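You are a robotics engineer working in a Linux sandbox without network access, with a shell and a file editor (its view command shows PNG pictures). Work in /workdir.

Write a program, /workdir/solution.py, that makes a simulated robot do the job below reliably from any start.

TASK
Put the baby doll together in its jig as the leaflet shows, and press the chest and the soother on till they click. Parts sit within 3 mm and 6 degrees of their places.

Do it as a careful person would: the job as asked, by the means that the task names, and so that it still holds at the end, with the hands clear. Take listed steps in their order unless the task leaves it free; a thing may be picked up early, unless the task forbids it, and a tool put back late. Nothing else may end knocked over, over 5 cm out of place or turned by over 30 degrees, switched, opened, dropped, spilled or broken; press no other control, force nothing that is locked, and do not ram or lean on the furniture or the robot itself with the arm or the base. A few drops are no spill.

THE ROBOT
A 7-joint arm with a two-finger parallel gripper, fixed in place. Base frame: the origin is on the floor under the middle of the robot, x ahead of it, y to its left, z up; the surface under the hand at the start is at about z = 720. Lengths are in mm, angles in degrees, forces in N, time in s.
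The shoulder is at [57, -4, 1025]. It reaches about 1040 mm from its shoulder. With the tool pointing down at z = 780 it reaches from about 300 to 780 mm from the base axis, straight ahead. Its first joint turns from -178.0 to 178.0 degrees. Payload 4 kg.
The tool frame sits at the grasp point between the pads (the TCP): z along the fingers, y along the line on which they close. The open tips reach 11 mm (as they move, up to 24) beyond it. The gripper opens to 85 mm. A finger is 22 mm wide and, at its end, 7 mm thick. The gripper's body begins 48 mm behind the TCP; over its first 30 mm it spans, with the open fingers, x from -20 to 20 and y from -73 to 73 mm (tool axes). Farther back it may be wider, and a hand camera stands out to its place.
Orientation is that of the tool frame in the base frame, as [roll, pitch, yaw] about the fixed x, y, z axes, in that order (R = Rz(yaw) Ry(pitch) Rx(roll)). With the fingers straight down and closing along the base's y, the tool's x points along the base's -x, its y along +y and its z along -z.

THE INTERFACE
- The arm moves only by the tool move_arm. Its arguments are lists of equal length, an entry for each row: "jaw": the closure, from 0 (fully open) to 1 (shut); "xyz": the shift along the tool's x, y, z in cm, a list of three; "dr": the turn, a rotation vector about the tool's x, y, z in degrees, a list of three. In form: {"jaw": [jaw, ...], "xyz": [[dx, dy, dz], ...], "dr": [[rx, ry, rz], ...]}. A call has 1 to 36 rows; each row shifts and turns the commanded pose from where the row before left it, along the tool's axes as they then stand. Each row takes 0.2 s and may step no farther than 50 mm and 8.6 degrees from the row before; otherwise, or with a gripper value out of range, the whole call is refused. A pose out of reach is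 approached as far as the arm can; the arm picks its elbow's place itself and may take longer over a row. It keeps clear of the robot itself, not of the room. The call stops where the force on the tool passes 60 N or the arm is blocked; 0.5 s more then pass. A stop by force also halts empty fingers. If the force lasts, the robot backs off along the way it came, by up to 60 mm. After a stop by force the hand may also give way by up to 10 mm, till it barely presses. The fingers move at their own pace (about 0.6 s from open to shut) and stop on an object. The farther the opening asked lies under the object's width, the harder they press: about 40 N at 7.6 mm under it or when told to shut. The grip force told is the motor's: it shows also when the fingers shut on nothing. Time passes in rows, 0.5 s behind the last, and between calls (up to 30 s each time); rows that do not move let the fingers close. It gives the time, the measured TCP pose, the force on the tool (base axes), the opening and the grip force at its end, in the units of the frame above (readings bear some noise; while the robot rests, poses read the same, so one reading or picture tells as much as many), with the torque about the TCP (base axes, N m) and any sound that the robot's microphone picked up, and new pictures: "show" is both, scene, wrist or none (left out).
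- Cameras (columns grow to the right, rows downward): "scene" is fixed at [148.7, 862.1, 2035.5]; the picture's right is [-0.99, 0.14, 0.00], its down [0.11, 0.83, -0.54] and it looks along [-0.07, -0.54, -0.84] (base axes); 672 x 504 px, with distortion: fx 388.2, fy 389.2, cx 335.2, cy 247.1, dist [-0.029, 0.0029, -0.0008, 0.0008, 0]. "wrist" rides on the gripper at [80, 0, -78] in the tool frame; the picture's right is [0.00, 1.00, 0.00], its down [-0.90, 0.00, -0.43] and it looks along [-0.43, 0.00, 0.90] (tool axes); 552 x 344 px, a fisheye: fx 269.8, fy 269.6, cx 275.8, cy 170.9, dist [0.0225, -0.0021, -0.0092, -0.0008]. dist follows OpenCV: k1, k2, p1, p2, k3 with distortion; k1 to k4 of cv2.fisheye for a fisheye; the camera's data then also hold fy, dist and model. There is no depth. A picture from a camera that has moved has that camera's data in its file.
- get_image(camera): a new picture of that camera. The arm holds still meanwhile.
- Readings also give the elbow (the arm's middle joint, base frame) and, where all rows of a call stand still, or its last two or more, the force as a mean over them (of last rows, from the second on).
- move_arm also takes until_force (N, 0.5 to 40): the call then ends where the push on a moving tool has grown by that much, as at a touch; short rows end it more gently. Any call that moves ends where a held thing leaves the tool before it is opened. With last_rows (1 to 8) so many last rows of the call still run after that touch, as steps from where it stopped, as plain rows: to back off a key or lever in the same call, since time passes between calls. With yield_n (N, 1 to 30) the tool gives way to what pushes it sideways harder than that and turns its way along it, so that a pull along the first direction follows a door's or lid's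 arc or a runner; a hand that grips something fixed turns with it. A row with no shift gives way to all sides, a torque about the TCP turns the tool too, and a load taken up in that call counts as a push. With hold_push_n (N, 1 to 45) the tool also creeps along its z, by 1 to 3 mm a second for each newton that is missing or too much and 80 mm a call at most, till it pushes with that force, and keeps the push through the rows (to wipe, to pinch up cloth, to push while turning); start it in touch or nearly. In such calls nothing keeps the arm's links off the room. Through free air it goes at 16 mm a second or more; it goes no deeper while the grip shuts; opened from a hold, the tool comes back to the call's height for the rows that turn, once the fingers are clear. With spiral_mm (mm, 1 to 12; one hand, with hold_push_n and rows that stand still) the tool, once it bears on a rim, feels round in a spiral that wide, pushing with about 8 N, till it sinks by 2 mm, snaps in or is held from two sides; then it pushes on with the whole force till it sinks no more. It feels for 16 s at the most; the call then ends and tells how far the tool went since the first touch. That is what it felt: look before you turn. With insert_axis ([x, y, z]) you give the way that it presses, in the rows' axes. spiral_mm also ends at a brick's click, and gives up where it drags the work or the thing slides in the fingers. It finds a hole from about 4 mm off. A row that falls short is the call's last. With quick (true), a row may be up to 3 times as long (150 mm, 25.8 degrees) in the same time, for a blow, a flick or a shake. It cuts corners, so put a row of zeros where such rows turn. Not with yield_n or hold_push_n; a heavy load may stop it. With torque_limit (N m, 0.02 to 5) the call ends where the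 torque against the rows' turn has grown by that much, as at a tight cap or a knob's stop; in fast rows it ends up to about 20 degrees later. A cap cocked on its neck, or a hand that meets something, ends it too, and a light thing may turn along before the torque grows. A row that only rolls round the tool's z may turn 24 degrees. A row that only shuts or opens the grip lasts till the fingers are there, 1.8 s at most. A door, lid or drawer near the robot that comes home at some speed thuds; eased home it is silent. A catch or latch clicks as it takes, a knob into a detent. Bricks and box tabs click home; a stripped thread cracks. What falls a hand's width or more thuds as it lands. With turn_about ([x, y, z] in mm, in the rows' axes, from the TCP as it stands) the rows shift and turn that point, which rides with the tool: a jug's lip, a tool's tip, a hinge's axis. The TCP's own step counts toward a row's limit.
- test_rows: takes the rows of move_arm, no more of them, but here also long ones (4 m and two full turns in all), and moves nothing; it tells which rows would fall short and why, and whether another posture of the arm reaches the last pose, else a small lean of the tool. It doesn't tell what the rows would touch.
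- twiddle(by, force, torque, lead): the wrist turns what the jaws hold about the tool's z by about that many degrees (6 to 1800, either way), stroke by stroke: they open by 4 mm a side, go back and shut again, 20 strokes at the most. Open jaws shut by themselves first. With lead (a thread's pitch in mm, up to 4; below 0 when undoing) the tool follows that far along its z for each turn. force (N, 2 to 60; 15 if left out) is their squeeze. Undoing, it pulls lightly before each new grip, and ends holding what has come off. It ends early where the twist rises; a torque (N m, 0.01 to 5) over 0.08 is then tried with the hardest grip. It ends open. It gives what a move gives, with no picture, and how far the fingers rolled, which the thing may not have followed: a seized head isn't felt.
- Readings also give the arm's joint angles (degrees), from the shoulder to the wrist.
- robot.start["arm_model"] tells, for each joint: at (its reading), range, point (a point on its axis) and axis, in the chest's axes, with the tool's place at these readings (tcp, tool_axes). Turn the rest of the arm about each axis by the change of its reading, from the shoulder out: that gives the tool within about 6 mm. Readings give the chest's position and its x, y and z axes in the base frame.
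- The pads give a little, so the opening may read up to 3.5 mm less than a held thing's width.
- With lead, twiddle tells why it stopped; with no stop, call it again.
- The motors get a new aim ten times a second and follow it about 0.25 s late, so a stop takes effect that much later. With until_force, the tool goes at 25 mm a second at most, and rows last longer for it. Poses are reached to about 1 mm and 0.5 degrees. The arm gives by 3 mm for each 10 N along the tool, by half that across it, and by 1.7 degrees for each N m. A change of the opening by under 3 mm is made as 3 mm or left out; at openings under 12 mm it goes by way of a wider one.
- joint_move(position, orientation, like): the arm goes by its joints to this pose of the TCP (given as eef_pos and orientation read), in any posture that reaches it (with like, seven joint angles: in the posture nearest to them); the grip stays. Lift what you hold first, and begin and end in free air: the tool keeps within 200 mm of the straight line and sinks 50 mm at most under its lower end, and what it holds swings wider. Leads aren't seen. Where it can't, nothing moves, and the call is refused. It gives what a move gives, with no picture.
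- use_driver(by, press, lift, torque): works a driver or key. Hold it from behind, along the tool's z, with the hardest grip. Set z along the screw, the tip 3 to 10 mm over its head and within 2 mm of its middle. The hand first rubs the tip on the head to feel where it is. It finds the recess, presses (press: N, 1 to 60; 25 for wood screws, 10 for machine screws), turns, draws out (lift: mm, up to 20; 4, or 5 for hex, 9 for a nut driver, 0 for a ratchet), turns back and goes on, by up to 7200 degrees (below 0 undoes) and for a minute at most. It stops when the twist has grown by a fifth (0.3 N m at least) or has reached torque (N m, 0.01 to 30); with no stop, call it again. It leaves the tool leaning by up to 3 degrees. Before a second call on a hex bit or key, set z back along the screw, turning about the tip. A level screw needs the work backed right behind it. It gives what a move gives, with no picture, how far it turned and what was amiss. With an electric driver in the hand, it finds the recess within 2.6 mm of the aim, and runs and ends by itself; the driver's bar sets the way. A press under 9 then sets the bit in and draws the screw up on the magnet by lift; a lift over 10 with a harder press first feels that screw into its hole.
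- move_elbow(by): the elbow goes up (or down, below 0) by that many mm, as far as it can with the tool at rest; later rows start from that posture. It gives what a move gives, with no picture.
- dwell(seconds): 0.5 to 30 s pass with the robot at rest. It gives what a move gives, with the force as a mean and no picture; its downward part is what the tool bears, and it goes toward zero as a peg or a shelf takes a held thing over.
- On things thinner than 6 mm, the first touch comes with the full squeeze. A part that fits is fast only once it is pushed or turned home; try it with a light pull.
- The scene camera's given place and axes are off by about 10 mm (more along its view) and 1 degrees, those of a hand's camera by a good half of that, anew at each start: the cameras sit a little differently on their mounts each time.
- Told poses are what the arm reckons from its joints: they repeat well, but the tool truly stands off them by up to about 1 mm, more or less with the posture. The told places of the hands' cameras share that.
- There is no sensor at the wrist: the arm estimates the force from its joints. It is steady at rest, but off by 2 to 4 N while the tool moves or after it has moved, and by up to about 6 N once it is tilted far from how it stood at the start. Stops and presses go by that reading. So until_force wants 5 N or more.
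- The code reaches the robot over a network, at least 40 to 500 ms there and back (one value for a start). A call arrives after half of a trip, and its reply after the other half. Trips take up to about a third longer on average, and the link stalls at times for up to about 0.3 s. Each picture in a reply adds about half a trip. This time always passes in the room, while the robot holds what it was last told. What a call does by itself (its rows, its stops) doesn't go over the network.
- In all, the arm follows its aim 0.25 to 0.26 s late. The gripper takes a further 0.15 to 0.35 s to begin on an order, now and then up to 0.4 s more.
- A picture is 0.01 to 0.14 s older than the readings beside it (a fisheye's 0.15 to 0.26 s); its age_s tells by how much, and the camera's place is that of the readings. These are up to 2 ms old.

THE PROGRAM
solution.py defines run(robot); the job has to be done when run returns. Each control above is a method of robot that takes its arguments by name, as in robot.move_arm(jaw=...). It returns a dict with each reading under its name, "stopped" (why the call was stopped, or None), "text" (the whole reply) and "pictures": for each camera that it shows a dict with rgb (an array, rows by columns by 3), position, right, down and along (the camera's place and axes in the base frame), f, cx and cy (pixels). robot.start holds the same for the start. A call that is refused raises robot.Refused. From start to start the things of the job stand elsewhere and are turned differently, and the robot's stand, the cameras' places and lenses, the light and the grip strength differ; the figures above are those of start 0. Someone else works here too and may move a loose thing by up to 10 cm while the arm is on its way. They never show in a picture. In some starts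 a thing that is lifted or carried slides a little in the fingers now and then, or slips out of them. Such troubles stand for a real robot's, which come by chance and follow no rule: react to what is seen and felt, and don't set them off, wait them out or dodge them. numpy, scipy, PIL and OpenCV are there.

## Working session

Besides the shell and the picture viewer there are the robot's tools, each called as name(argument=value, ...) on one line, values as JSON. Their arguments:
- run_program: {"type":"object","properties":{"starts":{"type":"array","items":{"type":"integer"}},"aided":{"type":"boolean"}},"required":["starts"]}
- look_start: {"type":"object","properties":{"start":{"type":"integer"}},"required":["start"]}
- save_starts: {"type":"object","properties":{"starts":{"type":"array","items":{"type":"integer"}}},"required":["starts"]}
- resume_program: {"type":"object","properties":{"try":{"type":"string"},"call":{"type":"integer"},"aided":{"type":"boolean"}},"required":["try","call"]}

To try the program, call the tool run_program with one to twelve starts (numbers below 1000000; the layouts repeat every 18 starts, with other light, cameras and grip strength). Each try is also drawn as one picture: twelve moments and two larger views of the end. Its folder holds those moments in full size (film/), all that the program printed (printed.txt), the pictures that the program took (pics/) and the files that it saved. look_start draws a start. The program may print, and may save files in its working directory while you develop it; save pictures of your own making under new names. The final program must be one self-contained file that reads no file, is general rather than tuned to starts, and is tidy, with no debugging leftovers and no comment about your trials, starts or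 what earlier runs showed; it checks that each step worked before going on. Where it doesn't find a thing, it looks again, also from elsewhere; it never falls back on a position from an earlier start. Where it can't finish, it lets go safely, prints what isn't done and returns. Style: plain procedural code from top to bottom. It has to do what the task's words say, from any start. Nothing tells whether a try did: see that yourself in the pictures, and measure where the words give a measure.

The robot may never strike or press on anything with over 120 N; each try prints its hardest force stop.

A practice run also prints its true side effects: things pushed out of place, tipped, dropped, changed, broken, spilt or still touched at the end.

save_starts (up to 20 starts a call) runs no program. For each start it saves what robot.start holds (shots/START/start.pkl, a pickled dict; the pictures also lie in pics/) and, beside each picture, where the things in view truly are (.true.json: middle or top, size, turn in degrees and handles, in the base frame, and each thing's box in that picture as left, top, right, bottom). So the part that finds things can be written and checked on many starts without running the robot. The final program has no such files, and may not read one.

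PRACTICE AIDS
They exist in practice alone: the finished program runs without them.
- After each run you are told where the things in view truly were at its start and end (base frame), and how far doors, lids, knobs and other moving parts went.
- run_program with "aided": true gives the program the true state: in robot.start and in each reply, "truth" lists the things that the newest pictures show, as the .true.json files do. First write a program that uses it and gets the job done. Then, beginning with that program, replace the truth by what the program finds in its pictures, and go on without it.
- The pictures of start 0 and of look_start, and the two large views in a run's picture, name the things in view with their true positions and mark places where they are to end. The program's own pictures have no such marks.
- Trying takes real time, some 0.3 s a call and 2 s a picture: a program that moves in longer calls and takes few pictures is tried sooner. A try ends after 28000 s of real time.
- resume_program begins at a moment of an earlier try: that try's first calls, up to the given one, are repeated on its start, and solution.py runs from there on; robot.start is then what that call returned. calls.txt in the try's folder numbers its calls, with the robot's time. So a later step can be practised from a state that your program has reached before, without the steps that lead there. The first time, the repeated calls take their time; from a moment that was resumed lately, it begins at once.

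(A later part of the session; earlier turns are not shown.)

```bash
cd /workdir; cat src/1_*.py src/2_*.py
```

```text
"""Put the baby doll together in its jig, in the order of the leaflet.

The parts and the jig are described as sets of convex, coloured pieces. Their
outlines are fitted to the edges in the wrist camera's pictures, on the table,
in the fingers and in the doll. Lengths are in mm, angles in degrees.

The jig's frame lies on the table under the middle pad: x runs to the doll's
feet, y to its left, z up. Each part's frame is parallel to it once in place.
"""
import re
from functools import lru_cache
from itertools import product
from types import SimpleNamespace

import cv2
import numpy as np
from scipy.spatial import ConvexHull, cKDTree
from scipy.spatial.transform import Rotation

world = SimpleNamespace()


# ---------------------------------------------------------------- geometry

X_AXIS, Y_AXIS, Z_AXIS = np.eye(3)


def unit(v):
    v = np.asarray(v, float)
    return v / np.maximum(np.linalg.norm(v, axis=-1, keepdims=True), 1e-9)


def wrap(angle):
    return (angle + 180) % 360 - 180


def frame(position=(0, 0, 0), turn=(0, 0, 0)):
    """A 4 x 4 pose from a position and a rotation vector."""
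    pose = np.eye(4)
    pose[:3, :3] = cv2.Rodrigues(np.radians(np.asarray(turn, float)))[0]
    pose[:3, 3] = position
    return pose


def inverse(pose):
    back = np.eye(4)
    back[:3, :3] = pose[:3, :3].T
    back[:3, 3] = -pose[:3, 3] @ pose[:3, :3]
    return back


def apply(pose, points):
    return np.asarray(points, float) @ pose[:3, :3].T + pose[:3, 3]


def turn_of(pose):
    return Rotation.from_matrix(pose[:3, :3]).as_rotvec(degrees=True)


def shifted(pose, step):
    return frame(step) @ pose


def raised(pose, height):
    return shifted(pose, (0, 0, height))


def turned(pose, turn, pivot):
    return frame(pivot, turn) @ frame(-np.asarray(pivot)) @ pose


def turn_between(a, b):
    """The shortest turn that takes the direction a to the direction b."""
    axis = np.cross(a, b)
    return unit(axis) * np.degrees(np.arctan2(np.linalg.norm(axis), np.dot(a, b)))


def angle_between(a, b):
    return float(np.degrees(np.arccos(np.clip(np.dot(a, b), -1, 1))))


# ------------------------------------------------------------------ shapes

def box(x0, x1, y0, y1, z0, z1):
    return np.array(list(product((x0, x1), (y0, y1), (z0, z1))), float)


def ball(centre, radii, count=200):
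    k = np.arange(count) + 0.5
    z, angle = 1 - 2 * k / count, k * np.pi * (3 - 5 ** 0.5)
    ring = np.sqrt(1 - z * z)
    return np.add(centre, np.c_[ring * np.cos(angle), ring * np.sin(angle), z] * radii)


def lathe(origin, axis, *profile):
    """Circles round an axis, each given as (distance along it, radius)."""
    axis = unit(axis)
    u = unit(np.cross(axis, (0.3, 0.5, 0.8)))
    angle = np.linspace(0, 2 * np.pi, 32, endpoint=False)
    circle = np.outer(np.cos(angle), u) + np.outer(np.sin(angle), np.cross(axis, u))
    return np.vstack([origin + axis * along + circle * radius for along, radius in profile])


def corner(*profile):
    """A rounded corner of the doll's trunk, given as (height, radius) pairs."""
    angle = np.radians(np.linspace(0, 90, 7))
    return np.vstack([np.c_[27.8 + r * np.cos(angle), 18.8 + r * np.sin(angle), np.full(7, z)]
                      for z, r in profile])


def left_and_right(points):
    return [points, points * (1, -1, 1)]


def all_corners(points):
    return left_and_right(points) + left_and_right(points * (-1, 1, 1))


def piece(colour, *clouds):
    """The convex hull of point clouds, with the planes that bound it."""
    points = np.vstack(clouds)
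    hull = ConvexHull(points)
    points = points[hull.vertices]
    planes = np.unique(hull.equations.round(4), axis=0)
    if len(planes) > 120:
        normals = np.vstack([ball((0, 0, 0), 1, 110), np.eye(3), -np.eye(3)])
        planes = np.c_[normals, -(points @ normals.T).max(0)]
    low, high = points.min(0), points.max(0)
    return SimpleNamespace(colour=colour, points=points, planes=planes, low=low, high=high, centre=(low + high) / 2,
                           radius=np.linalg.norm(points - (low + high) / 2, axis=1).max())


def pieces(colour, clouds):
    return [piece(colour, cloud) for cloud in clouds]


def peg(height, axis, colour):
    origin = np.array((0, 0, height))
    return [piece(colour, lathe(origin, axis, (0, 6.3), (2, 6.3))),
            piece(colour, lathe(origin, axis, (2, 4), (13, 4)))]


def jig_shape():
    return ([piece("wood", box(-111.3, 127.1, -85.2, 85.2, 0, 4.6)),
             piece("pad", box(-29.8, 29.8, -21.9, 21.9, 4.6, 11.9)),
             piece("pad", box(-91.7, -51.9, -15.9, 15.9, 4.6, 6.2))]
            + pieces("pad", left_and_right(box(-65.6, -8.2, 35.2, 77.6, 4.6, 18.5)))
            + pieces("pad", left_and_right(box(46.1, 121.5, 3.1, 41.8, 4.6, 15.5)))
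            + pieces("fence", left_and_right(box(-1, 22, 30, 33, 4.6, 17)))
            + pieces("fence", [box(39, 42, -20, 20, 4.6, 17), box(-42, -39, -20, 20, 4.6, 17)])
            + pieces("clamp", [box(-132, -111, -12, 12, 0, 7), box(127, 148, -12, 12, 0, 7)]))


def back_shape():
    walls = [box(-27.8, 27.8, 25.5, 28.8, 4, 11.5), box(-17.3, 27.8, 25.5, 28.8, 11.5, 19.7),
             box(-28.5, -26.2, 25.5, 28.8, 11.5, 19.7), box(-37.8, -34.5, 4.5, 18.8, 11.5, 19.7),
             box(-8.5, 3, 22.2, 24.5, 3, 24), box(-33.1, -30.9, 9.2, 16.7, 3, 24)]
    ends = [box(-37.8, -34.5, -18.8, 18.8, 4, 11.5), box(34.5, 37.8, -18.8, 18.8, 4, 11.5),
            box(34.5, 37.8, -9.5, 9.5, 11.5, 19.7), box(31.4, 33.6, -5, 5, 3, 24)]
    rings = [lathe(np.array((x, y, 0)), Z_AXIS, (10.3, r), (10.6, r))
             for x, y, r in ((-12.2, 0, 15.5), (15.2, 11.3, 10.5), (15.2, -11.3, 10.5))]
    return ([piece("green", *all_corners(corner((0.5, 6), (1.7, 8.8), (4.5, 10))))]
            + pieces("green", all_corners(corner((4, 10), (19, 10), (19.7, 9.4), (19.7, 6.7))))
            + pieces("green", [w for wall in walls for w in left_and_right(wall)] + ends)
            + pieces("ring", rings))


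def chest_shape():
    lid = corner((0, 9.9), (11.6, 9.9), (13.4, 9.3), (14.8, 7.3), (15.6, 3.8))
    collar = lathe(np.zeros(3), Z_AXIS, (15.5, 1), (15.8, 1)) * (9.3, 10.2, 1) + (-26.2, 10, 0)
    buttons = [lathe(np.array((x, 0, 0)), Z_AXIS, (15.5, 2.8), (16.5, 2.8)) for x in (-9.1, 4.9, 18.8)]
    return [piece("green", *all_corners(lid))] + pieces("cream", left_and_right(collar) + buttons)


def right_leg_shape():
    hip, cuff = np.array((20.8, -0.1, 12)), np.array((39.9, -9, 10.5))
    knee = ball((49.2, -13, 10), 10.1)
    return peg(12, X_AXIS, "green") + [
        piece("green", ball(hip, 12.2), lathe(cuff, cuff - hip, (0, 11.05))),
        piece("skin", knee, lathe(cuff, cuff - hip, (0, 10.8))),
        piece("skin", knee, ball((77.7, -8.8, 7.3), 7.1)),
        piece("cream", ball((77.2, -9, 7.7), 7.9), ball((80.3, -10.1, 23.4), 7.3))]


def right_arm_shape():
    return peg(9, -Y_AXIS, "green") + [
        piece("green", ball((0, -17.8, 9), 9.2), ball((0.9, -30.3, 8.7), 9.1)),
        piece("skin", ball((2, -39.4, 8), 8.2), ball((-31.4, -46, 5.6), 5.2)),
        piece("skin", ball((-32.4, -44.3, 7.3), (6.4, 7, 7.1)), ball((-29.9, -39, 8.6), 4.2),
              ball((-36, -40.4, 10.4), 2.8), ball((-36.3, -48.4, 10.7), 2.5))]


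def head_shape():
    skull = np.vstack([ball((-44.2, 0, 26.7), (29.5, 26.4, 28.6), 700),
                       ball((-43.5, 0, 35.3), (25, 22.5, 20.7), 400),
                       ball((-29, 0, 33.5), (18.7, 20.8, 20.5), 400)])
    skull[:, 2] = np.maximum(skull[:, 2], 0)
    neck = lathe(np.array((0, 0, 21.3)), -X_AXIS, (8.5, 9.2), (18, 10.8))
    bumps = (left_and_right(ball((-29.3, 9.7, 42), 10.6))
             + left_and_right(ball((-37.5, 26.5, 25.7), (6.8, 2.5, 4.4), 100))
             + [ball((-35.7, 0, 55.3), 3.2, 60)])
    lips = lathe(np.array((-25.5, 0, 0)), Z_AXIS, (54, 5), (54.9, 5), (55.5, 4.2))
    return peg(21.3, -X_AXIS, "skin") + pieces("skin", [skull, neck] + bumps) + [piece("lips", lips)]


def upright(colour, *profile):
    return piece(colour, lathe(np.zeros(3), Z_AXIS, *profile))


def mirrored(shape):
    return [piece(p.colour, p.points * (1, -1, 1)) for p in shape]


SHAPES = {
    "jig": jig_shape(),
    "back": back_shape(),
    "weight": [upright("steel", (25, 8), (26, 7)), upright("mirror", (0, 7), (1, 8), (25, 8))],
    "drum": [upright("red", (0, 12), (1, 12.9), (25, 12.9), (26, 12))],
    "right leg": right_leg_shape(),
    "left leg": mirrored(right_leg_shape()),
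    "right arm": right_arm_shape(),
    "left arm": mirrored(right_arm_shape()),
    "head": head_shape(),
    "chest": chest_shape(),
    "soother": [upright("pink", (0.2, 2.1), (4, 2.2)), upright("pink", (3.9, 5), (5.1, 6.9), (6.5, 7)),
                upright("pink", (6, 6), (15, 5.8), (16, 5))],
}
POINTS = {kind: np.vstack([p.points for p in shape]) for kind, shape in SHAPES.items()}
MIDDLE = {kind: (points.min(0) + points.max(0)) / 2 for kind, points in POINTS.items()}
RADIUS = {kind: np.linalg.norm(points - MIDDLE[kind], axis=1).max() for kind, points in POINTS.items()}
ROUND = ("weight", "drum", "soother")


def body(kind, pose):
    return SimpleNamespace(kind=kind, shape=SHAPES[kind], pose=pose, known=False, level=False, placed=False)


def middle(thing):
    return apply(thing.pose, MIDDLE[thing.kind])


def tilt_of(pose):
    return angle_between(pose[:3, 2], Z_AXIS)


def tip_reach(width):
    """How far the finger tips reach beyond the TCP at an opening."""
    return np.sqrt(57.5 ** 2 - (width / 2 - 5.5) ** 2) - 33.3


@lru_cache(maxsize=None)
def hand_shape(width):
    """The gripper and its camera in the tool's frame."""
    y, z = width / 2, tip_reach(width)
    finger = [box(-11, 11, y, y + 7.5, z - 37.5, z),
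              np.vstack([box(-8.5, 8.5, y + 6, y + 13, z - 8, z - 7),
                         box(-13.5, 13.5, y + 6, y + 26, z - 39, z - 38)]),
              np.vstack([box(-19.5, 19.5, y + 2, y + 38, z - 46, z - 38), box(-19.5, 19.5, 8, 73, -79, -62)])]
    housing = [box(-20, 20, -42, 42, -79, -48), lathe(np.zeros(3), -Z_AXIS, (78, 42), (260, 48)),
               box(40, 103, -25, 25, -120, -84)]
    return pieces("hand", [c for cloud in finger for c in left_and_right(cloud)] + housing)


# The fully open finger pads as they look from the camera.
OPEN_PADS = pieces("hand", left_and_right(box(-10.9, 8.5, 42.6, 49, -26, 11.7)))


# ---------------------------------------------------------------- pictures

# Hues as log(red / green), log(blue / green) and their spread, with the table's blue as reference.
HUES = {"table": (-0.235, 0.235, 0.09), "green": (-0.36, -0.05, 0.14), "skin": (0.18, -0.11, 0.11),
        "wood": (0.26, -0.27, 0.12), "pad": (0.0, -0.01, 0.08), "cream": (0.0, -0.01, 0.09),
        "steel": (0.0, 0.0, 0.13), "red": (0.85, -0.1, 0.3), "pink": (0.42, 0.16, 0.18), "lips": (0.48, 0.0, 0.17)}
PALETTE = ("table", "wood", "fence", "pad", "clamp", "green", "ring", "skin", "cream", "lips", "red", "pink",
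           "mirror", "steel", "hand")
UNFITTED = ("fence", "clamp", "hand")


def hue_of(rgb):
    log = np.log(np.maximum(rgb, 0) + 6)
    return log[..., 0] - log[..., 1], log[..., 2] - log[..., 1]


def likeness(hue, colour):
    a, b, spread = HUES[colour]
    return 1 / (1 + (((hue[0] - a) ** 2 + (hue[1] - b) ** 2) / (1.5 * spread ** 2)) ** 2)


def white_balance(rgb):
    """Gains for the channels that give the table, the bluest large surface, its reference hue."""
    hues = np.stack(hue_of(cv2.blur(rgb, (4, 4))[::4, ::4].astype(float)), -1).reshape(-1, 2)
    blueness = hues[:, 1] - hues[:, 0]
    centre = np.median(hues[blueness > np.percentile(blueness, 75)], axis=0)
    for _ in range(4):
        centre = np.median(hues[np.argsort(np.linalg.norm(hues - centre, axis=1))[:len(hues) // 4]], axis=0)
    red, blue = np.exp(HUES["table"][:2] - centre)
    return np.float32((red, 1, blue))


def tool_of(reply):
    pose = frame(reply["eef_pos"])
    pose[:3, :3] = Rotation.from_euler("xyz", reply["orientation"], degrees=True).as_matrix()
    return pose


def keep_picture(reply):
    picture = SimpleNamespace(image=reply["pictures"]["wrist"]["rgb"] * world.gains,
                              tool=tool_of(reply), width=reply["width"], clear=None, hand=None)
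    world.pictures = world.pictures[-59:] + [picture]
    return picture


def told_mount(reply):
    """The wrist camera's pose on the tool, as the robot tells it."""
    data = reply["pictures"]["wrist"]
    camera = frame(data["position"])
    camera[:3, :3] = Rotation.from_matrix(np.c_[data["right"], data["down"], data["along"]]).as_matrix()
    return inverse(tool_of(reply)) @ camera


def camera_of(picture):
    return picture.tool @ world.mount


def hand_in(picture):
    return SimpleNamespace(kind="hand", shape=hand_shape(round(picture.width))[:-2], pose=picture.tool)


def pixels(rays):
    """Where rays, given in the camera's axes, fall in the fisheye picture."""
    lens = world.lens
    side = np.hypot(rays[..., 0], rays[..., 1]) + 1e-9
    angle = np.arctan2(side, rays[..., 2])
    scale = angle * np.polyval([*lens["dist"][::-1], 1], np.minimum(angle, 1.3) ** 2) / side
    return np.stack([lens["f"] * rays[..., 0] * scale + lens["cx"],
                     lens["fy"] * rays[..., 1] * scale + lens["cy"]], -1).astype(np.float32)


def ray_of(picture, pixel):
    lens = world.lens
    flat = (np.asarray(pixel) - (lens["cx"], lens["cy"])) / (lens["f"], lens["fy"])
    angle = bent = np.linalg.norm(flat)
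    for _ in range(8):
        angle = bent / np.polyval([*lens["dist"][::-1], 1], angle ** 2)
    return camera_of(picture)[:3, :3] @ np.r_[unit(flat) * np.sin(angle), np.cos(angle)]


def project(picture, points):
    return pixels(apply(inverse(camera_of(picture)), points))


def in_view(uv, border=6):
    height, width = world.lens["rgb"].shape[:2]
    u, v = uv[..., 0], uv[..., 1]
    return ((u > border) & (u < width - border) & (v > border) & (v < height - border)
            & (np.hypot(u - width / 2, v - height / 2) < 0.52 * width - border))


def sample(image, uv, method=cv2.INTER_LINEAR):
    """Read an image at pixel positions that are laid out in any array."""
    flat = uv.reshape(-1, 2)
    table = np.resize(flat, (len(flat) // 1000 + 1, 1000, 2))
    values = cv2.remap(image, table, None, method)
    return values.reshape(-1, *image.shape[2:])[:len(flat)].reshape(*uv.shape[:-1], *image.shape[2:])


# ----------------------------------------------------- fitting of outlines

def depths(part, eye, rays):
    """How far rays from the eye go until they enter a piece; infinite where they miss it."""
    result = np.full(len(rays), np.inf)
    offset = part.centre - eye
    near = offset @ offset - (rays @ offset) ** 2 < part.radius ** 2
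    if near.any():
        slope = rays[near] @ part.planes[:, :3].T
        t = -(part.planes[:, :3] @ eye + part.planes[:, 3]) / np.where(slope == 0, 1e-9, slope)
        enter, leave = np.where(slope < 0, t, -np.inf).max(1), np.where(slope >= 0, t, np.inf).min(1)
        result[near] = np.where((enter < leave) & (enter > 0), enter, np.inf)
    return result


def rim(part, eye, spacing):
    """Points on a piece's outline as seen from the eye, with their outward normals."""
    offsets = part.points - eye
    ahead = unit(part.centre - eye)
    u = unit(np.cross(ahead, (0.3, 0.5, 0.8)))
    flat = np.c_[offsets @ u, offsets @ np.cross(ahead, u)] / np.maximum(offsets @ ahead, 1)[:, None]
    first = cv2.convexHull(flat.astype(np.float32), returnPoints=False)[:, 0]
    second = np.roll(first, -1)
    ends = np.r_[0, np.cumsum(np.linalg.norm(flat[second] - flat[first], axis=1))] * world.lens["f"]
    along = np.arange(spacing / 2, min(ends[-1], 4000), spacing)
    k = np.searchsorted(ends, along) - 1
    a, b = offsets[first[k]], offsets[second[k]]
    share = ((along - ends[k]) / (ends[k + 1] - ends[k]))[:, None]
    normals = unit(np.cross(a, b))
    return eye + a + (b - a) * share, -normals * np.sign(normals @ ahead)[:, None]


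def outline(thing, picture, others, spacing):
    """The visible outline of a body: points, normals and the colour inside."""
    camera = camera_of(picture)
    eye = camera[:3, 3]
    own_eye = apply(inverse(thing.pose), eye)
    seen = [p for p in thing.shape if p.colour not in UNFITTED]
    rims = [rim(p, own_eye, spacing) for p in seen]
    owner = np.concatenate([np.full(len(r[0]), id(p)) for p, r in zip(seen, rims)])
    colours = np.concatenate([np.full(len(r[0]), p.colour, "U8") for p, r in zip(seen, rims)])
    points = apply(thing.pose, np.vstack([r[0] for r in rims]))
    normals = np.vstack([r[1] for r in rims]) @ thing.pose[:3, :3].T
    distance = np.linalg.norm(points - eye, axis=1)
    rays = (points - eye) / distance[:, None]
    keep = in_view(pixels(rays @ camera[:3, :3]))
    for other in [thing, hand_in(picture)] + [o for o in others if o is not thing]:
        local_eye = apply(inverse(other.pose), eye)
        for margin in (0.3, 2.5) if other is thing else (-1, 2.5):
            k = np.flatnonzero(keep)
            local = (rays[k] + normals[k] * margin / world.lens["f"]) @ other.pose[:3, :3]
            for part in other.shape:
                depth = depths(part, local_eye, local)
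                hit = np.flatnonzero(np.isfinite(depth))
                j = k[hit]
                hidden = (depth[hit] < distance[j] - 0.3) | (colours[j] == part.colour)
                keep[j[hidden & ((owner[j] != id(part)) | (other is not thing))]] = False
    return points[keep], normals[keep], colours[keep]


def profiles(picture, points, normals, steps):
    """The picture's colours across an outline, at steps given in pixels."""
    camera = camera_of(picture)
    rays = unit(points - camera[:3, 3])[:, None] + normals[:, None] * steps[:, None] / world.lens["f"]
    return sample(picture.image, pixels(rays @ camera[:3, :3]), cv2.INTER_CUBIC)


def boundary(profile, colours, inner, outer):
    """How much the colours at inner and outer steps look like a piece's boundary, from 0 to 1."""
    result = np.zeros(profile[:, inner, 0].shape)
    for colour in set(colours):
        rows = profile[colours == colour]
        if colour == "mirror":
            value = 0.5
        elif colour == "ring":
            value = np.clip(4 * (rows[:, inner, 1] / (rows[:, outer, 1] + 5) - 1), 0, 1)
        else:
            like = likeness(hue_of(rows), colour)
            value = like[:, inner] * (1 - (0.6 if colour == "steel" else 0.9) * like[:, outer])
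        result[colours == colour] = value
    return result


def find_edges(picture, points, normals, colours, span):
    """For each outline point, how many pixels further out the picture has its edge (NaN: nowhere)."""
    if not len(points):
        return np.zeros(0)
    steps = np.arange(-span - 3, span + 3.1, 0.5)
    profile = profiles(picture, points, normals, steps)
    change = profile[:, 2:] - profile[:, :-2]
    grey = change.mean(-1, keepdims=True)
    slope = cv2.blur(np.sqrt(grey[..., 0] ** 2 + 4 * ((change - grey) ** 2).mean(-1)), (3, 1))
    before, peak, after = slope[:, 3:-5], slope[:, 4:-4], slope[:, 5:-3]
    gate = boundary(profile, colours, slice(2, -8), slice(9, -1))
    gate[(peak < before) | (peak <= after) | (peak < 4) | (gate < 0.2)] = 0
    steps = steps[5:-5]
    best = np.arange(len(points)), (np.minimum(peak, 25) * gate / (1 + (steps / span) ** 2)).argmax(1)
    bend = np.minimum(before[best] - 2 * peak[best] + after[best], -1e-6)
    return np.where(gate[best] > 0, steps[best[1]] + 0.25 * (before[best] - after[best]) / bend, np.nan)


def robust_step(rates, gaps, span, stiffness, drift):
    """The change of parameters that closes the gaps, against a spring that is stretched by drift."""
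    found = np.isfinite(gaps)
    rates, gaps = rates[found], gaps[found]
    step = np.zeros(len(drift))
    for scale in (span, span / 2, span / 4, span / 5, span / 5):
        weighted = rates.T / (1 + ((gaps - rates @ step) / scale) ** 2)
        step = np.linalg.solve(weighted @ rates + stiffness, weighted @ gaps - stiffness @ drift)
    return step


def edge_rates(points, normals, eye, pivot):
    """Pixels by which outline points move per mm of shift and per degree of turn about the pivot."""
    scale = world.lens["f"] / np.linalg.norm(points - eye, axis=1)[:, None]
    return np.c_[normals, np.radians(np.cross(points - pivot, normals))] * scale


def fit(thing, pictures, slack, others=(), spans=(7, 4, 2.5, 2), axes=np.eye(3), spacing=2.0):
    """Move a body onto its edges in the pictures; gives the share of its outline that matches.

    slack tells how far it is likely to be off: three shifts and three turns along the given axes.
    """
    basis = np.kron(np.eye(2), axes)
    stiffness = basis @ np.diag(1 / np.square(slack)) @ basis.T
    drift = np.zeros(6)
    for span in spans:
        pivot, rates, gaps = middle(thing), [], []
        for picture in pictures:
            points, normals, colours = outline(thing, picture, others, spacing)
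            gaps.append(find_edges(picture, points, normals, colours, span))
            rates.append(edge_rates(points, normals, camera_of(picture)[:3, 3], pivot))
        rates, gaps = np.vstack(rates), np.concatenate(gaps)
        step = robust_step(rates, gaps, span, stiffness, drift)
        thing.pose = shifted(turned(thing.pose, step[3:], pivot), step[:3])
        drift += step
    return np.sum(abs(gaps - rates @ step) < 1.0) / max(len(gaps), 12)


def finger_edges(picture):
    """Outline points on the inner sides and the ends of the fully open finger pads."""
    rims = [rim(pad, world.mount[:3, 3], 2.0) for pad in OPEN_PADS]
    points, normals = (np.vstack(arrays) for arrays in zip(*rims))
    keep = (points[:, 2] > -14) & (abs(points[:, 1]) < np.where(points[:, 2] > 11.5, 48, 43)) & (picture.width > 84)
    return apply(picture.tool, points[keep]), normals[keep] @ picture.tool[:3, :3].T, np.full(keep.sum(), "steel")


def calibrate(pictures, spans):
    """Fit the jig's pose and the camera's true seat on the tool to the edges of jig and fingers."""
    stiffness = np.diag(1 / np.square([50, 50, 20, 0.002, 0.002, 20, 6, 6, 6, 1, 1, 1]))
    drift = np.zeros(12)
    for span in spans:
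        pivot, rates, gaps = middle(world.jig), [], []
        for picture in pictures:
            eye, to_tool = camera_of(picture)[:3, 3], np.kron(np.eye(2), picture.tool[:3, :3])
            for on_jig, (points, normals, colours) in enumerate((finger_edges(picture),
                                                                 outline(world.jig, picture, everything(), 4.0))):
                gaps.append(find_edges(picture, points, normals, colours, span if on_jig else 2 * span))
                rates.append(np.c_[on_jig * edge_rates(points, normals, eye, pivot),
                                   -edge_rates(points, normals, eye, eye) @ to_tool])
        rates, gaps = np.vstack(rates), np.concatenate(gaps)
        step = robust_step(rates, gaps, span, stiffness, drift)
        world.jig.pose = shifted(turned(world.jig.pose, step[3:6], pivot), step[:3])
        world.mount = shifted(turned(world.mount, step[9:], world.mount[:3, 3]), step[6:9])
        drift += step
    return np.sum(abs(gaps - rates @ step) < 1.0) / max(len(gaps), 100)


def stencil(picture, things, margin=0):
    """For each pixel the colour's index in PALETTE of the body that it shows; 0 where there is none."""
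    camera = camera_of(picture)
    drawn = []
    for thing in things:
        eye = apply(inverse(thing.pose), camera[:3, 3])
        for part in thing.shape:
            points = apply(thing.pose, rim(part, eye, 4.0)[0])
            if len(points) > 2:
                drawn.append((points[:, 2].max(), PALETTE.index(part.colour), project(picture, points)))
    mask = np.zeros(picture.image.shape[:2], np.uint8)
    for _, index, uv in sorted(drawn, key=lambda d: d[0]):
        cv2.fillPoly(mask, [np.round(uv * 8).astype(np.int32)], index, shift=3)
    return cv2.dilate(mask, np.ones((2 * margin + 1,) * 2, np.uint8))


def hidden_by_hand(picture):
    if picture.hand is None:
        picture.hand = stencil(picture, [hand_in(picture)], 4) > 0
    return picture.hand


def shares(picture):
    """For each colour, how likely each pixel is to show it."""
    hue = hue_of(cv2.GaussianBlur(picture.image, (0, 0), 0.7))
    likes = {colour: likeness(hue, colour) for colour in ("table", "green", "skin", "wood", "pad", "red", "pink")}
    total = sum(like ** 2 for like in likes.values()) + 0.03
    share = {colour: np.float32(like ** 2 / total) for colour, like in likes.items()}
    return {**share, **{colour: np.float32(likeness(hue, colour)) for colour in ("steel", "lips")}}
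```

```bash
cd /workdir; cat src/3_*.py src/4_*.py src/5_*.py
```

```text
# --------------------------------------------------------------- the arm

TOOL_DOWN = frame(turn=(180, 0, 0))
TRAVEL_HEIGHT, TRAVEL_RADIUS = 135, 710


def tool_pose(position, heading, lean=0.0):
    """The tool with its camera towards the heading; a positive lean lifts the camera's side."""
    return frame(position, (0, 0, heading)) @ TOOL_DOWN @ frame(turn=(0, lean, 0))


def heading_and_tilt(pose):
    tilt = turn_between(-Z_AXIS, pose[:3, 2])
    side = frame(turn=-tilt)[:3, :3] @ pose[:3, 0]
    return np.degrees(np.arctan2(side[1], side[0])), tilt


def azimuth(point):
    x, y = (point - world.arm.points[0])[:2]
    return np.degrees(np.arctan2(y, x))


def read_arm(reply):
    model = reply["arm_model"]
    chest = frame(reply["chest position"])
    chest[:3, :3] = np.transpose(reply["chest axes"])
    tool = frame(model["tcp"])
    tool[:3, :3] = np.transpose(model["tool_axes"])
    points, tool = apply(chest, model["point"]), chest @ tool
    links = np.linalg.norm(points[3] - points[1]) + np.linalg.norm(points[5] - points[3])
    return SimpleNamespace(home=np.array(model["at"]), limits=np.array(model["range"]), points=points,
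                           axes=unit(model["axis"]) @ chest[:3, :3].T, tool=tool, links=links,
                           wrist=apply(inverse(tool), points[5]))


def forward(joints):
    """The tool's pose at these joint angles, and the arm's Jacobian."""
    arm = world.arm
    turn, shift, axes, points = np.eye(3), np.zeros(3), np.zeros((7, 3)), np.zeros((7, 3))
    for k, angle in enumerate(np.radians(joints - arm.home)):
        axes[k], points[k] = turn @ arm.axes[k], turn @ arm.points[k] + shift
        turn = turn @ cv2.Rodrigues(arm.axes[k] * angle)[0]
        shift = points[k] - turn @ arm.points[k]
    pose = frame(shift)
    pose[:3, :3] = turn
    pose = pose @ arm.tool
    return pose, np.vstack([np.cross(axes, pose[:3, 3] - points).T / 300, axes.T])


def within_reach(pose, share=0.985):
    return np.linalg.norm(apply(pose, world.arm.wrist) - world.arm.points[1]) < share * world.arm.links


def follow(joints, path, room=5.0):
    """The joint angles after the tool has gone along a path; None if it nears a limit or a singularity."""
    for goal in path:
        if joints is None or not within_reach(goal, 0.99):
            return None
        before = joints
        for _ in range(2):
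            pose, jacobian = forward(joints)
            error = np.r_[(goal - pose)[:3, 3] / 300, cv2.Rodrigues(goal[:3, :3] @ pose[:3, :3].T)[0][:, 0]]
            solved = np.linalg.solve(jacobian @ jacobian.T + 1e-5 * np.eye(6), error)
            joints = joints + np.degrees(jacobian.T @ solved)
        low, high = world.arm.limits.T
        if min((joints - low).min(), (high - joints).min()) < room or abs(joints - before).max() > 25:
            return None
    return joints


def line(start, end, laps=0, step=30.0, turn_from=0.0):
    """Poses on the straight way. laps adds full turns; the turn begins after the share turn_from."""
    (first, first_tilt), (last, last_tilt) = heading_and_tilt(start), heading_and_tilt(end)
    swing, way = wrap(last - first) + 360 * laps, (end - start)[:3, 3]
    turning = abs(swing) / (1 - turn_from) + np.linalg.norm(last_tilt - first_tilt)
    count = int(max(np.linalg.norm(way) / step, turning / 7.5)) + 1
    return [frame(start[:3, 3] + way * s, first_tilt + (last_tilt - first_tilt) * s)
            @ tool_pose((0, 0, 0), first + swing * max(s - turn_from, 0) / (1 - turn_from))
            for s in np.arange(1, count + 1) / count]


def laps_between(joints, start, end):
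    """The ways round that the last joint may allow, the shorter first."""
    swing = wrap(heading_and_tilt(end)[0] - heading_and_tilt(start)[0])
    final = joints[6] + swing - wrap(azimuth(end[:3, 3]) - azimuth(start[:3, 3]))
    return [laps for laps in (0, -int(np.sign(swing))) if abs(final + 360 * laps) < 215]


def postures(pose):
    """Joint angles that hold the tool at the pose, with the elbow on top or swung to a side."""
    bearing = azimuth(pose[:3, 3])
    roll = wrap(heading_and_tilt(pose)[0] - bearing)
    for swivel in (0, 35, -35):
        seed = np.array((bearing + 0.6 * swivel, 48, swivel, 75, -0.8 * swivel, 58,
                         np.clip(roll + 0.8 * swivel, -150, 150)))
        joints = follow(seed, line(forward(seed)[0], pose, step=45), room=7)
        if joints is not None:
            yield joints


def awkward(joints):
    """Whether the elbow has swung far to a side or the wrist has flipped."""
    return abs(joints[2]) > 75 or abs(joints[4]) > 100


def joints_now():
    return np.array(world.reply["joint angles"])


def tool_now():
    return tool_of(world.reply)


def table_height():
    return world.jig.pose[2, 3]


def send(path, width=None, rest=0, **options):
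    """Run the tool through poses. Rows build on the commanded pose, which world.aim keeps track of."""
    if width is not None:
        world.jaw = float(np.clip(1 - width / 85, 0, 1))
    poses = [world.aim] + list(path)
    rows = [inverse(a) @ b for a, b in zip(poses, poses[1:])] + [np.eye(4)] * rest
    for first in range(0, len(rows), 36):
        batch = rows[first:first + 36]
        world.reply = world.robot.move_arm(jaw=[world.jaw] * len(batch),
                                           xyz=[(row[:3, 3] / 10).tolist() for row in batch],
                                           dr=[turn_of(row).tolist() for row in batch], **options)
        for sound in re.findall(r"snap|click|pop", "".join(re.findall(r"heard:.*", world.reply["text"]))):
            world.clicked = sound != "pop"
        if world.reply["stopped"]:
            world.aim = tool_now()
            if "until_force" in options and "changed by as much" in world.reply["stopped"]:
                way = unit((poses[-1] - poses[0])[:3, 3])
                world.aim = shifted(poses[-1], way * (way @ (world.aim - poses[-1])[:3, 3]))
            return False
    world.aim = poses[-1]
    return True


def move(pose, step=30.0, **options):
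    return send(line(world.aim, pose, step=step), **options)


def set_opening(width):
    send([], width, rest=4)


def trim_aim():
    """In free air the tool stands at its commanded pose, but for the joints' friction."""
    error = tool_now() @ inverse(world.aim)
    offset = (tool_now() - world.aim)[:3, 3]
    if np.linalg.norm(offset) > 1.8 or np.linalg.norm(turn_of(error)) > 0.6:
        world.aim = tool_now()
    else:
        world.aim = shifted(world.aim, 0.3 * offset)


def take_picture():
    """A picture with the arm at rest."""
    send([], rest=1, show="wrist")
    trim_aim()
    return keep_picture(world.reply)


def outward(point):
    return unit((point - world.arm.points[0]) * (1, 1, 0))


def drawn_in(pose):
    """The pose, moved towards the robot as far as its reach requires."""
    for _ in range(60):
        if within_reach(pose, 0.98):
            break
        pose = shifted(pose, -5 * outward(pose[:3, 3]))
    return pose


def overhead(pose):
    """The pose at travel height and well within the arm's sweep."""
    beyond = np.linalg.norm((pose[:3, 3] - world.arm.points[0])[:2]) - TRAVEL_RADIUS
    pose = shifted(pose, -max(beyond, 0) * outward(pose[:3, 3]))
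    return drawn_in(raised(pose, max(table_height() + TRAVEL_HEIGHT - pose[2, 3], 0)))


def way_to(start, joints, pose):
    """A path for the empty hand over everything on the table, and the joint angles at its end."""
    first, last = overhead(start), overhead(pose)
    for laps in laps_between(joints, first, last):
        path = line(start, first, step=40) + line(first, last, laps, step=45) + line(last, pose)
        end = follow(joints, path, room=3)
        if end is not None:
            return path, end
    return None, None


def ways_of_standing(pose):
    """Joint angles for a pose: those that the present posture leads to, then others."""
    joints = way_to(world.aim, joints_now(), pose)[1]
    if joints is not None and not awkward(joints):
        yield joints
    yield from postures(pose)


def change_posture(pose, joints):
    """Take up another posture, high over the near side of the table, from which the pose is reached."""
    def station(tool):
        bearing = np.radians(azimuth(pose[:3, 3]))
        spot = world.arm.points[0] + 500 * np.array((np.cos(bearing), np.sin(bearing), 0))
        return tool_pose((*spot[:2], table_height() + 230), heading_and_tilt(tool)[0])

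    move(overhead(world.aim), step=40)
    retreat = line(world.aim, station(world.aim), step=45)
    while retreat and follow(joints_now(), retreat, room=1) is None:
        retreat.pop()
    send(retreat)
    goal = station(pose)
    like = follow(joints, line(pose, overhead(pose)) + line(overhead(pose), goal), room=-20)
    like = next(postures(goal), joints) if like is None else like
    euler = Rotation.from_matrix(goal[:3, :3]).as_euler("xyz", degrees=True)
    try:
        world.reply = world.robot.joint_move(position=goal[:3, 3].tolist(), orientation=euler.tolist(),
                                             like=np.clip(like, *world.arm.limits.T).tolist())
    except world.robot.Refused:
        return
    world.aim = tool_now()


def travel(pose, joints, width):
    """Take the empty hand to a pose, in about the posture given; tells whether it got there."""
    trim_aim()
    path, end = way_to(world.aim, joints_now(), pose)
    if path is None or abs(end - joints).max() > 15:
        change_posture(pose, joints)
        path, end = way_to(world.aim, joints_now(), pose)
    if path is None or not send(path, width):
        return False
    return np.linalg.norm((tool_now() - pose)[:3, 3]) < 8


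# -------------------------------------------------------------- free space

UNSEEN_CELL, UNSEEN_COUNT, UNSEEN_TOP = 10.0, 120, 300.0


def plane(centre, count, cell):
    """A level, square grid of points with count cells on each side of the centre."""
    steps = np.arange(-count, count + 1) * cell
    return np.stack([*np.meshgrid(steps, steps), np.zeros((len(steps),) * 2)], -1) + centre


def from_above(thing, points):
    """The height of a body's upper side over these points, and its colour's index in PALETTE there."""
    eye = middle(thing) + (0, 0, 1e4)
    rays = unit(points.reshape(-1, 3) - eye)
    own_eye, own_rays = apply(inverse(thing.pose), eye), rays @ thing.pose[:3, :3]
    depth = np.array([depths(part, own_eye, own_rays) for part in thing.shape])
    colours = np.array([PALETTE.index(part.colour) for part in thing.shape])[depth.argmin(0)]
    heights = np.maximum(eye[2] + depth.min(0) * rays[:, 2], -1e3)
    return heights.reshape(points.shape[:-1]), (colours * (heights > -1e3)).reshape(points.shape[:-1])


def relief(thing, cell):
    """A body from straight above: a grid of surface points and their colours."""
    grid = plane(middle(thing), int((RADIUS[thing.kind] + 12) / cell), cell)
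    grid[..., 2], colours = from_above(thing, grid)
    return grid, colours


def ground_at(points, things):
    return np.maximum(np.max([from_above(thing, points)[0] for thing in things], axis=0), table_height())


@lru_cache(maxsize=60)
def crest(kind, pose):
    """Points on a body's upper side: dense along its edges, sparse between them."""
    grid, colours = relief(body(kind, np.reshape(pose, (4, 4))), 1.0)
    height = grid[..., 2].astype(np.float32)
    keep = height - cv2.erode(height, np.ones((3, 3))) > 2
    keep[::4, ::4] = True
    return grid[keep & (colours > 0)]


def obstacles(things):
    return np.vstack([crest(thing.kind, tuple(thing.pose.flat)) for thing in things])


def everything(but=None):
    return [world.jig] + [part for part in world.parts if part.known and part is not but]


def loose_parts(but=None):
    return [part for part in everything(but)[1:] if not part.placed]


def corners(shape, pose):
    return apply(pose, np.vstack([part.points for part in shape]))


def clearance(shape, pose, cloud, least=12.0):
    """The gap between the hand's shape and a cloud of obstacle points; negative where they overlap."""
    local = apply(inverse(pose), cloud)
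    local = local[(local[:, 2] < max(part.high[2] for part in shape) + least) & (abs(local[:, 1]) < 100)]
    for part in shape:
        near = local[((local > part.low - least) & (local < part.high + least)).all(1)]
        if len(near):
            least = min(least, (near @ part.planes[:, :3].T + part.planes[:, 3]).max(1).min())
    return least


def seen_free(picture, points):
    """For each point, whether a picture shows the table or something known through it."""
    if picture.clear is None:
        clear = (shares(picture)["table"] > 0.5) | (stencil(picture, everything(), 4) > 0)
        picture.clear = cv2.erode(np.uint8(clear & ~hidden_by_hand(picture)), np.ones((3, 3)))
    uv = project(picture, points)
    return in_view(uv) & (sample(picture.clear, uv, cv2.INTER_NEAREST) > 0)


def map_free_space():
    """Lower the map of unseen space wherever the new pictures show it to be free."""
    grid = plane((0, 0, table_height()), UNSEEN_COUNT, UNSEEN_CELL)
    for picture in [picture for picture in world.pictures if picture.clear is None]:
        for height in (0, 15, 35, 60, 90, 130, 180, 240):
            cells = world.unseen > height
            cells[cells] = seen_free(picture, grid[cells] + (0, 0, height))
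            world.unseen[cells] = height


def cells_of(points):
    """The rows and columns of places in the map of unseen space."""
    cells = np.clip(np.round(points[..., :2] / UNSEEN_CELL).astype(int) + UNSEEN_COUNT, 0, 2 * UNSEEN_COUNT)
    return cells[..., 1], cells[..., 0]


def terrain(but, ceiling):
    """For each cell of the map, how high known things stand there, or unseen ones up to a ceiling."""
    cloud, heights = obstacles(everything(but)), np.minimum(world.unseen, ceiling)
    np.maximum.at(heights, cells_of(cloud), cloud[:, 2] - table_height())
    return heights


def blind_share(pose, width):
    """The share of the hand's corners that come near space which has not been seen free."""
    points = np.vstack([apply(pose, part.points[::len(part.points) // 8]) for part in hand_shape(width)])
    around = points + 12 * np.vstack([np.eye(3)[:2], -np.eye(3)[:2]])[:, None]
    return np.mean(world.unseen[cells_of(around)] > points[:, 2] - table_height())


def blind_tips(pose, width):
    """The share of the finger tips' outer corners that the last close views do not show to be free."""
    points = apply(pose, np.vstack(all_corners(np.array((11.5, width / 2 + 8.5, tip_reach(width))))))
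    return np.mean(~np.any([seen_free(view, points) for view in world.views], axis=0))


# ----------------------------------------------------------------- looking

def view_poses(eye, target, heading):
    """Tool poses with the camera at the eye that show the target well, each with a cost."""
    joints, now = joints_now(), heading_and_tilt(world.aim)[0]
    for side, lean in product(range(-180, 180, 15), (0, 12, 25, 38, -12)):
        pose = tool_pose((0, 0, 0), side, lean)
        pose[:3, 3] = eye - apply(pose, world.mount[:3, 3])
        u, v = pixels(apply(inverse(pose @ world.mount), target)) - (world.lens["cx"], world.lens["cy"] - 25)
        if abs(u) < 130 and abs(v) < 75 and within_reach(pose):
            roll = wrap(side - azimuth(pose[:3, 3]))
            turn = abs(roll - joints[6]) / 3 if heading is None else abs(wrap(side - heading)) * 2
            yield (np.hypot(u / 2, v) + abs(lean) + turn + 2 * max(abs(roll) - 150, 0)
                   + abs(wrap(side - now)) / 10), pose


def look(target, offset, heading=None, blind=300):
    """Take a picture of the target from about this offset; None if the arm cannot get there."""
    map_free_space()
    cloud, hand = obstacles(everything()), hand_shape(85)
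    for inward in range(0, 300, 40):
        eye = target + offset - inward * outward(target)
        options = [(cost + blind * blind_share(pose, 85), pose) for cost, pose in view_poses(eye, target, heading)
                   if corners(hand, pose)[:, 2].min() > table_height() + 35]
        options = [o for o in sorted(options, key=lambda o: o[0]) if clearance(hand, o[1], cloud) >= 12]
        for _, pose in options[:12]:
            joints = next(ways_of_standing(pose), None)
            if joints is not None:
                if travel(pose, joints, 85):
                    return take_picture()
                break
    return None


def edge_lines(image, faint):
    """For each pixel the direction of the edge there, as the cosine and sine of twice its angle."""
    image = cv2.GaussianBlur(np.float32(image), (0, 0), 0.7)
    dx, dy = (np.atleast_3d(cv2.Sobel(image, -1, k, 1 - k, scale=0.125)) for k in (1, 0))
    lines = np.dstack([(dx * dx - dy * dy).sum(-1), 2 * (dx * dy).sum(-1)])
    return lines / (np.linalg.norm(lines, axis=-1, keepdims=True) + faint)


def overhead_map(pictures, layers, grid):
    """Merge layers of the pictures and their edges on a level grid, trusting near, steep views the most."""
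    total, weights = 0, 1e-4
    for picture, layer in zip(pictures, layers):
        offsets = camera_of(picture)[:3, 3] - grid
        uv = project(picture, grid)
        weight = (offsets[..., 2] / np.linalg.norm(offsets, axis=-1)) ** 8 * (200 / offsets[..., 2]) ** 2
        weight *= in_view(uv) & (sample(np.uint8(hidden_by_hand(picture)), uv, cv2.INTER_NEAREST) == 0)
        flat = np.dstack([sample(layer, uv), edge_lines(sample(picture.image, uv), 30)])
        total, weights = total + flat * weight[..., None], weights + weight[..., None]
    return cv2.split(np.float32(total / weights))


def rotated(image, yaw):
    size = len(image)
    return cv2.warpAffine(np.float32(image), cv2.getRotationMatrix2D((size // 2,) * 2, -yaw, 1), (size, size))


def correlate(layer, mask):
    return cv2.filter2D(layer, -1, mask, borderType=cv2.BORDER_CONSTANT)


def match(maps, masks, yaw, edges=None):
    """For each place, how well masks of a body's colours, and the first one's edge, agree with the maps."""
    terms = [correlate(layer, rotated(mask, yaw) / mask.sum()) for layer, mask in zip(maps, masks)]
    if edges is not None:
        lines = edge_lines(rotated(masks[0], yaw), 0.1)
        lines /= np.linalg.norm(lines, axis=-1).sum()
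        terms += [correlate(edges[0], lines[..., 0]) + correlate(edges[1], lines[..., 1])] * 2
    return np.prod(np.maximum(terms, 0.02), axis=0) ** (1 / len(terms))


def surround(inside, cell):
    distance = cv2.distanceTransform(np.uint8(~inside), cv2.DIST_L2, 3) * cell
    return (distance > 3.5) & (distance < 11)


def find_jig(pictures):
    """Place the jig where the pictures agree best with it; gives that agreement."""
    grid = plane((0, 0, table_height() + 10), 250, 4.0)
    colours = relief(body("jig", frame()), 4.0)[1]
    names = ("wood", "pad", "table")
    maps = overhead_map(pictures, [np.dstack([shares(p)[n] for n in names]) for p in pictures], grid)
    masks = [colours == PALETTE.index("wood"), colours == PALETTE.index("pad"), surround(colours > 0, 4.0)]
    yaws = range(0, 360, 5)
    scores = np.array([match(maps, masks, yaw) for yaw in yaws])
    turn, row, column = np.unravel_index(scores.argmax(), scores.shape)
    centre = frame((*grid[row, column, :2], table_height()), (0, 0, yaws[turn]))
    world.jig.pose = centre @ frame(MIDDLE["jig"] * (-1, -1, 0))
    return scores.max()


def locate_jig():
    """Find the jig, and from views all round it the true seat of the camera."""
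    for bearing in (0, -30, 30, -60, 60):
        target = apply(frame(turn=(0, 0, bearing)), (640, 0, table_height()))
        look(target, (0, 0, 400) - 60 * outward(target), blind=0)
        if find_jig(world.pictures) < 0.5:
            continue
        fit(world.jig, world.pictures[-1:], (20, 20, 0.1, 0.01, 0.01, 5), spans=(12, 8, 4))
        centre, views = middle(world.jig), []
        for side, away, height in ((0, 20, 290), (70, 110, 230), (140, 30, 200), (-70, 30, 200), (-140, 120, 230)):
            heading = azimuth(centre) + side
            views.append(look(centre, apply(frame(turn=(0, 0, heading)), (away, 0, height)), heading, blind=0))
        if calibrate([view for view in views if view], (20, 16, 12, 8, 5, 3, 2, 2)) > 0.45:
            for picture in world.pictures:
                picture.clear = picture.hand = None
            world.unseen[:] = UNSEEN_TOP
            return True
    return False


def views_round(point, offsets, blind=300):
    """Pictures of a point from offsets given as (out, to the side, up) as the robot sees it."""
    axes = np.array((outward(point), np.cross(Z_AXIS, outward(point)), Z_AXIS))
    return [view for view in (look(point, offset @ axes, blind=blind) for offset in offsets) if view]


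def survey(spots):
    """Pictures from above of spots, given as (out, to the side) from the jig."""
    centre = middle(world.jig)
    axes = np.array((outward(centre), np.cross(Z_AXIS, outward(centre))))
    return [view for spot in spots for view in views_round(centre + spot @ axes, [(0, 0, 290)], blind=0)]
```

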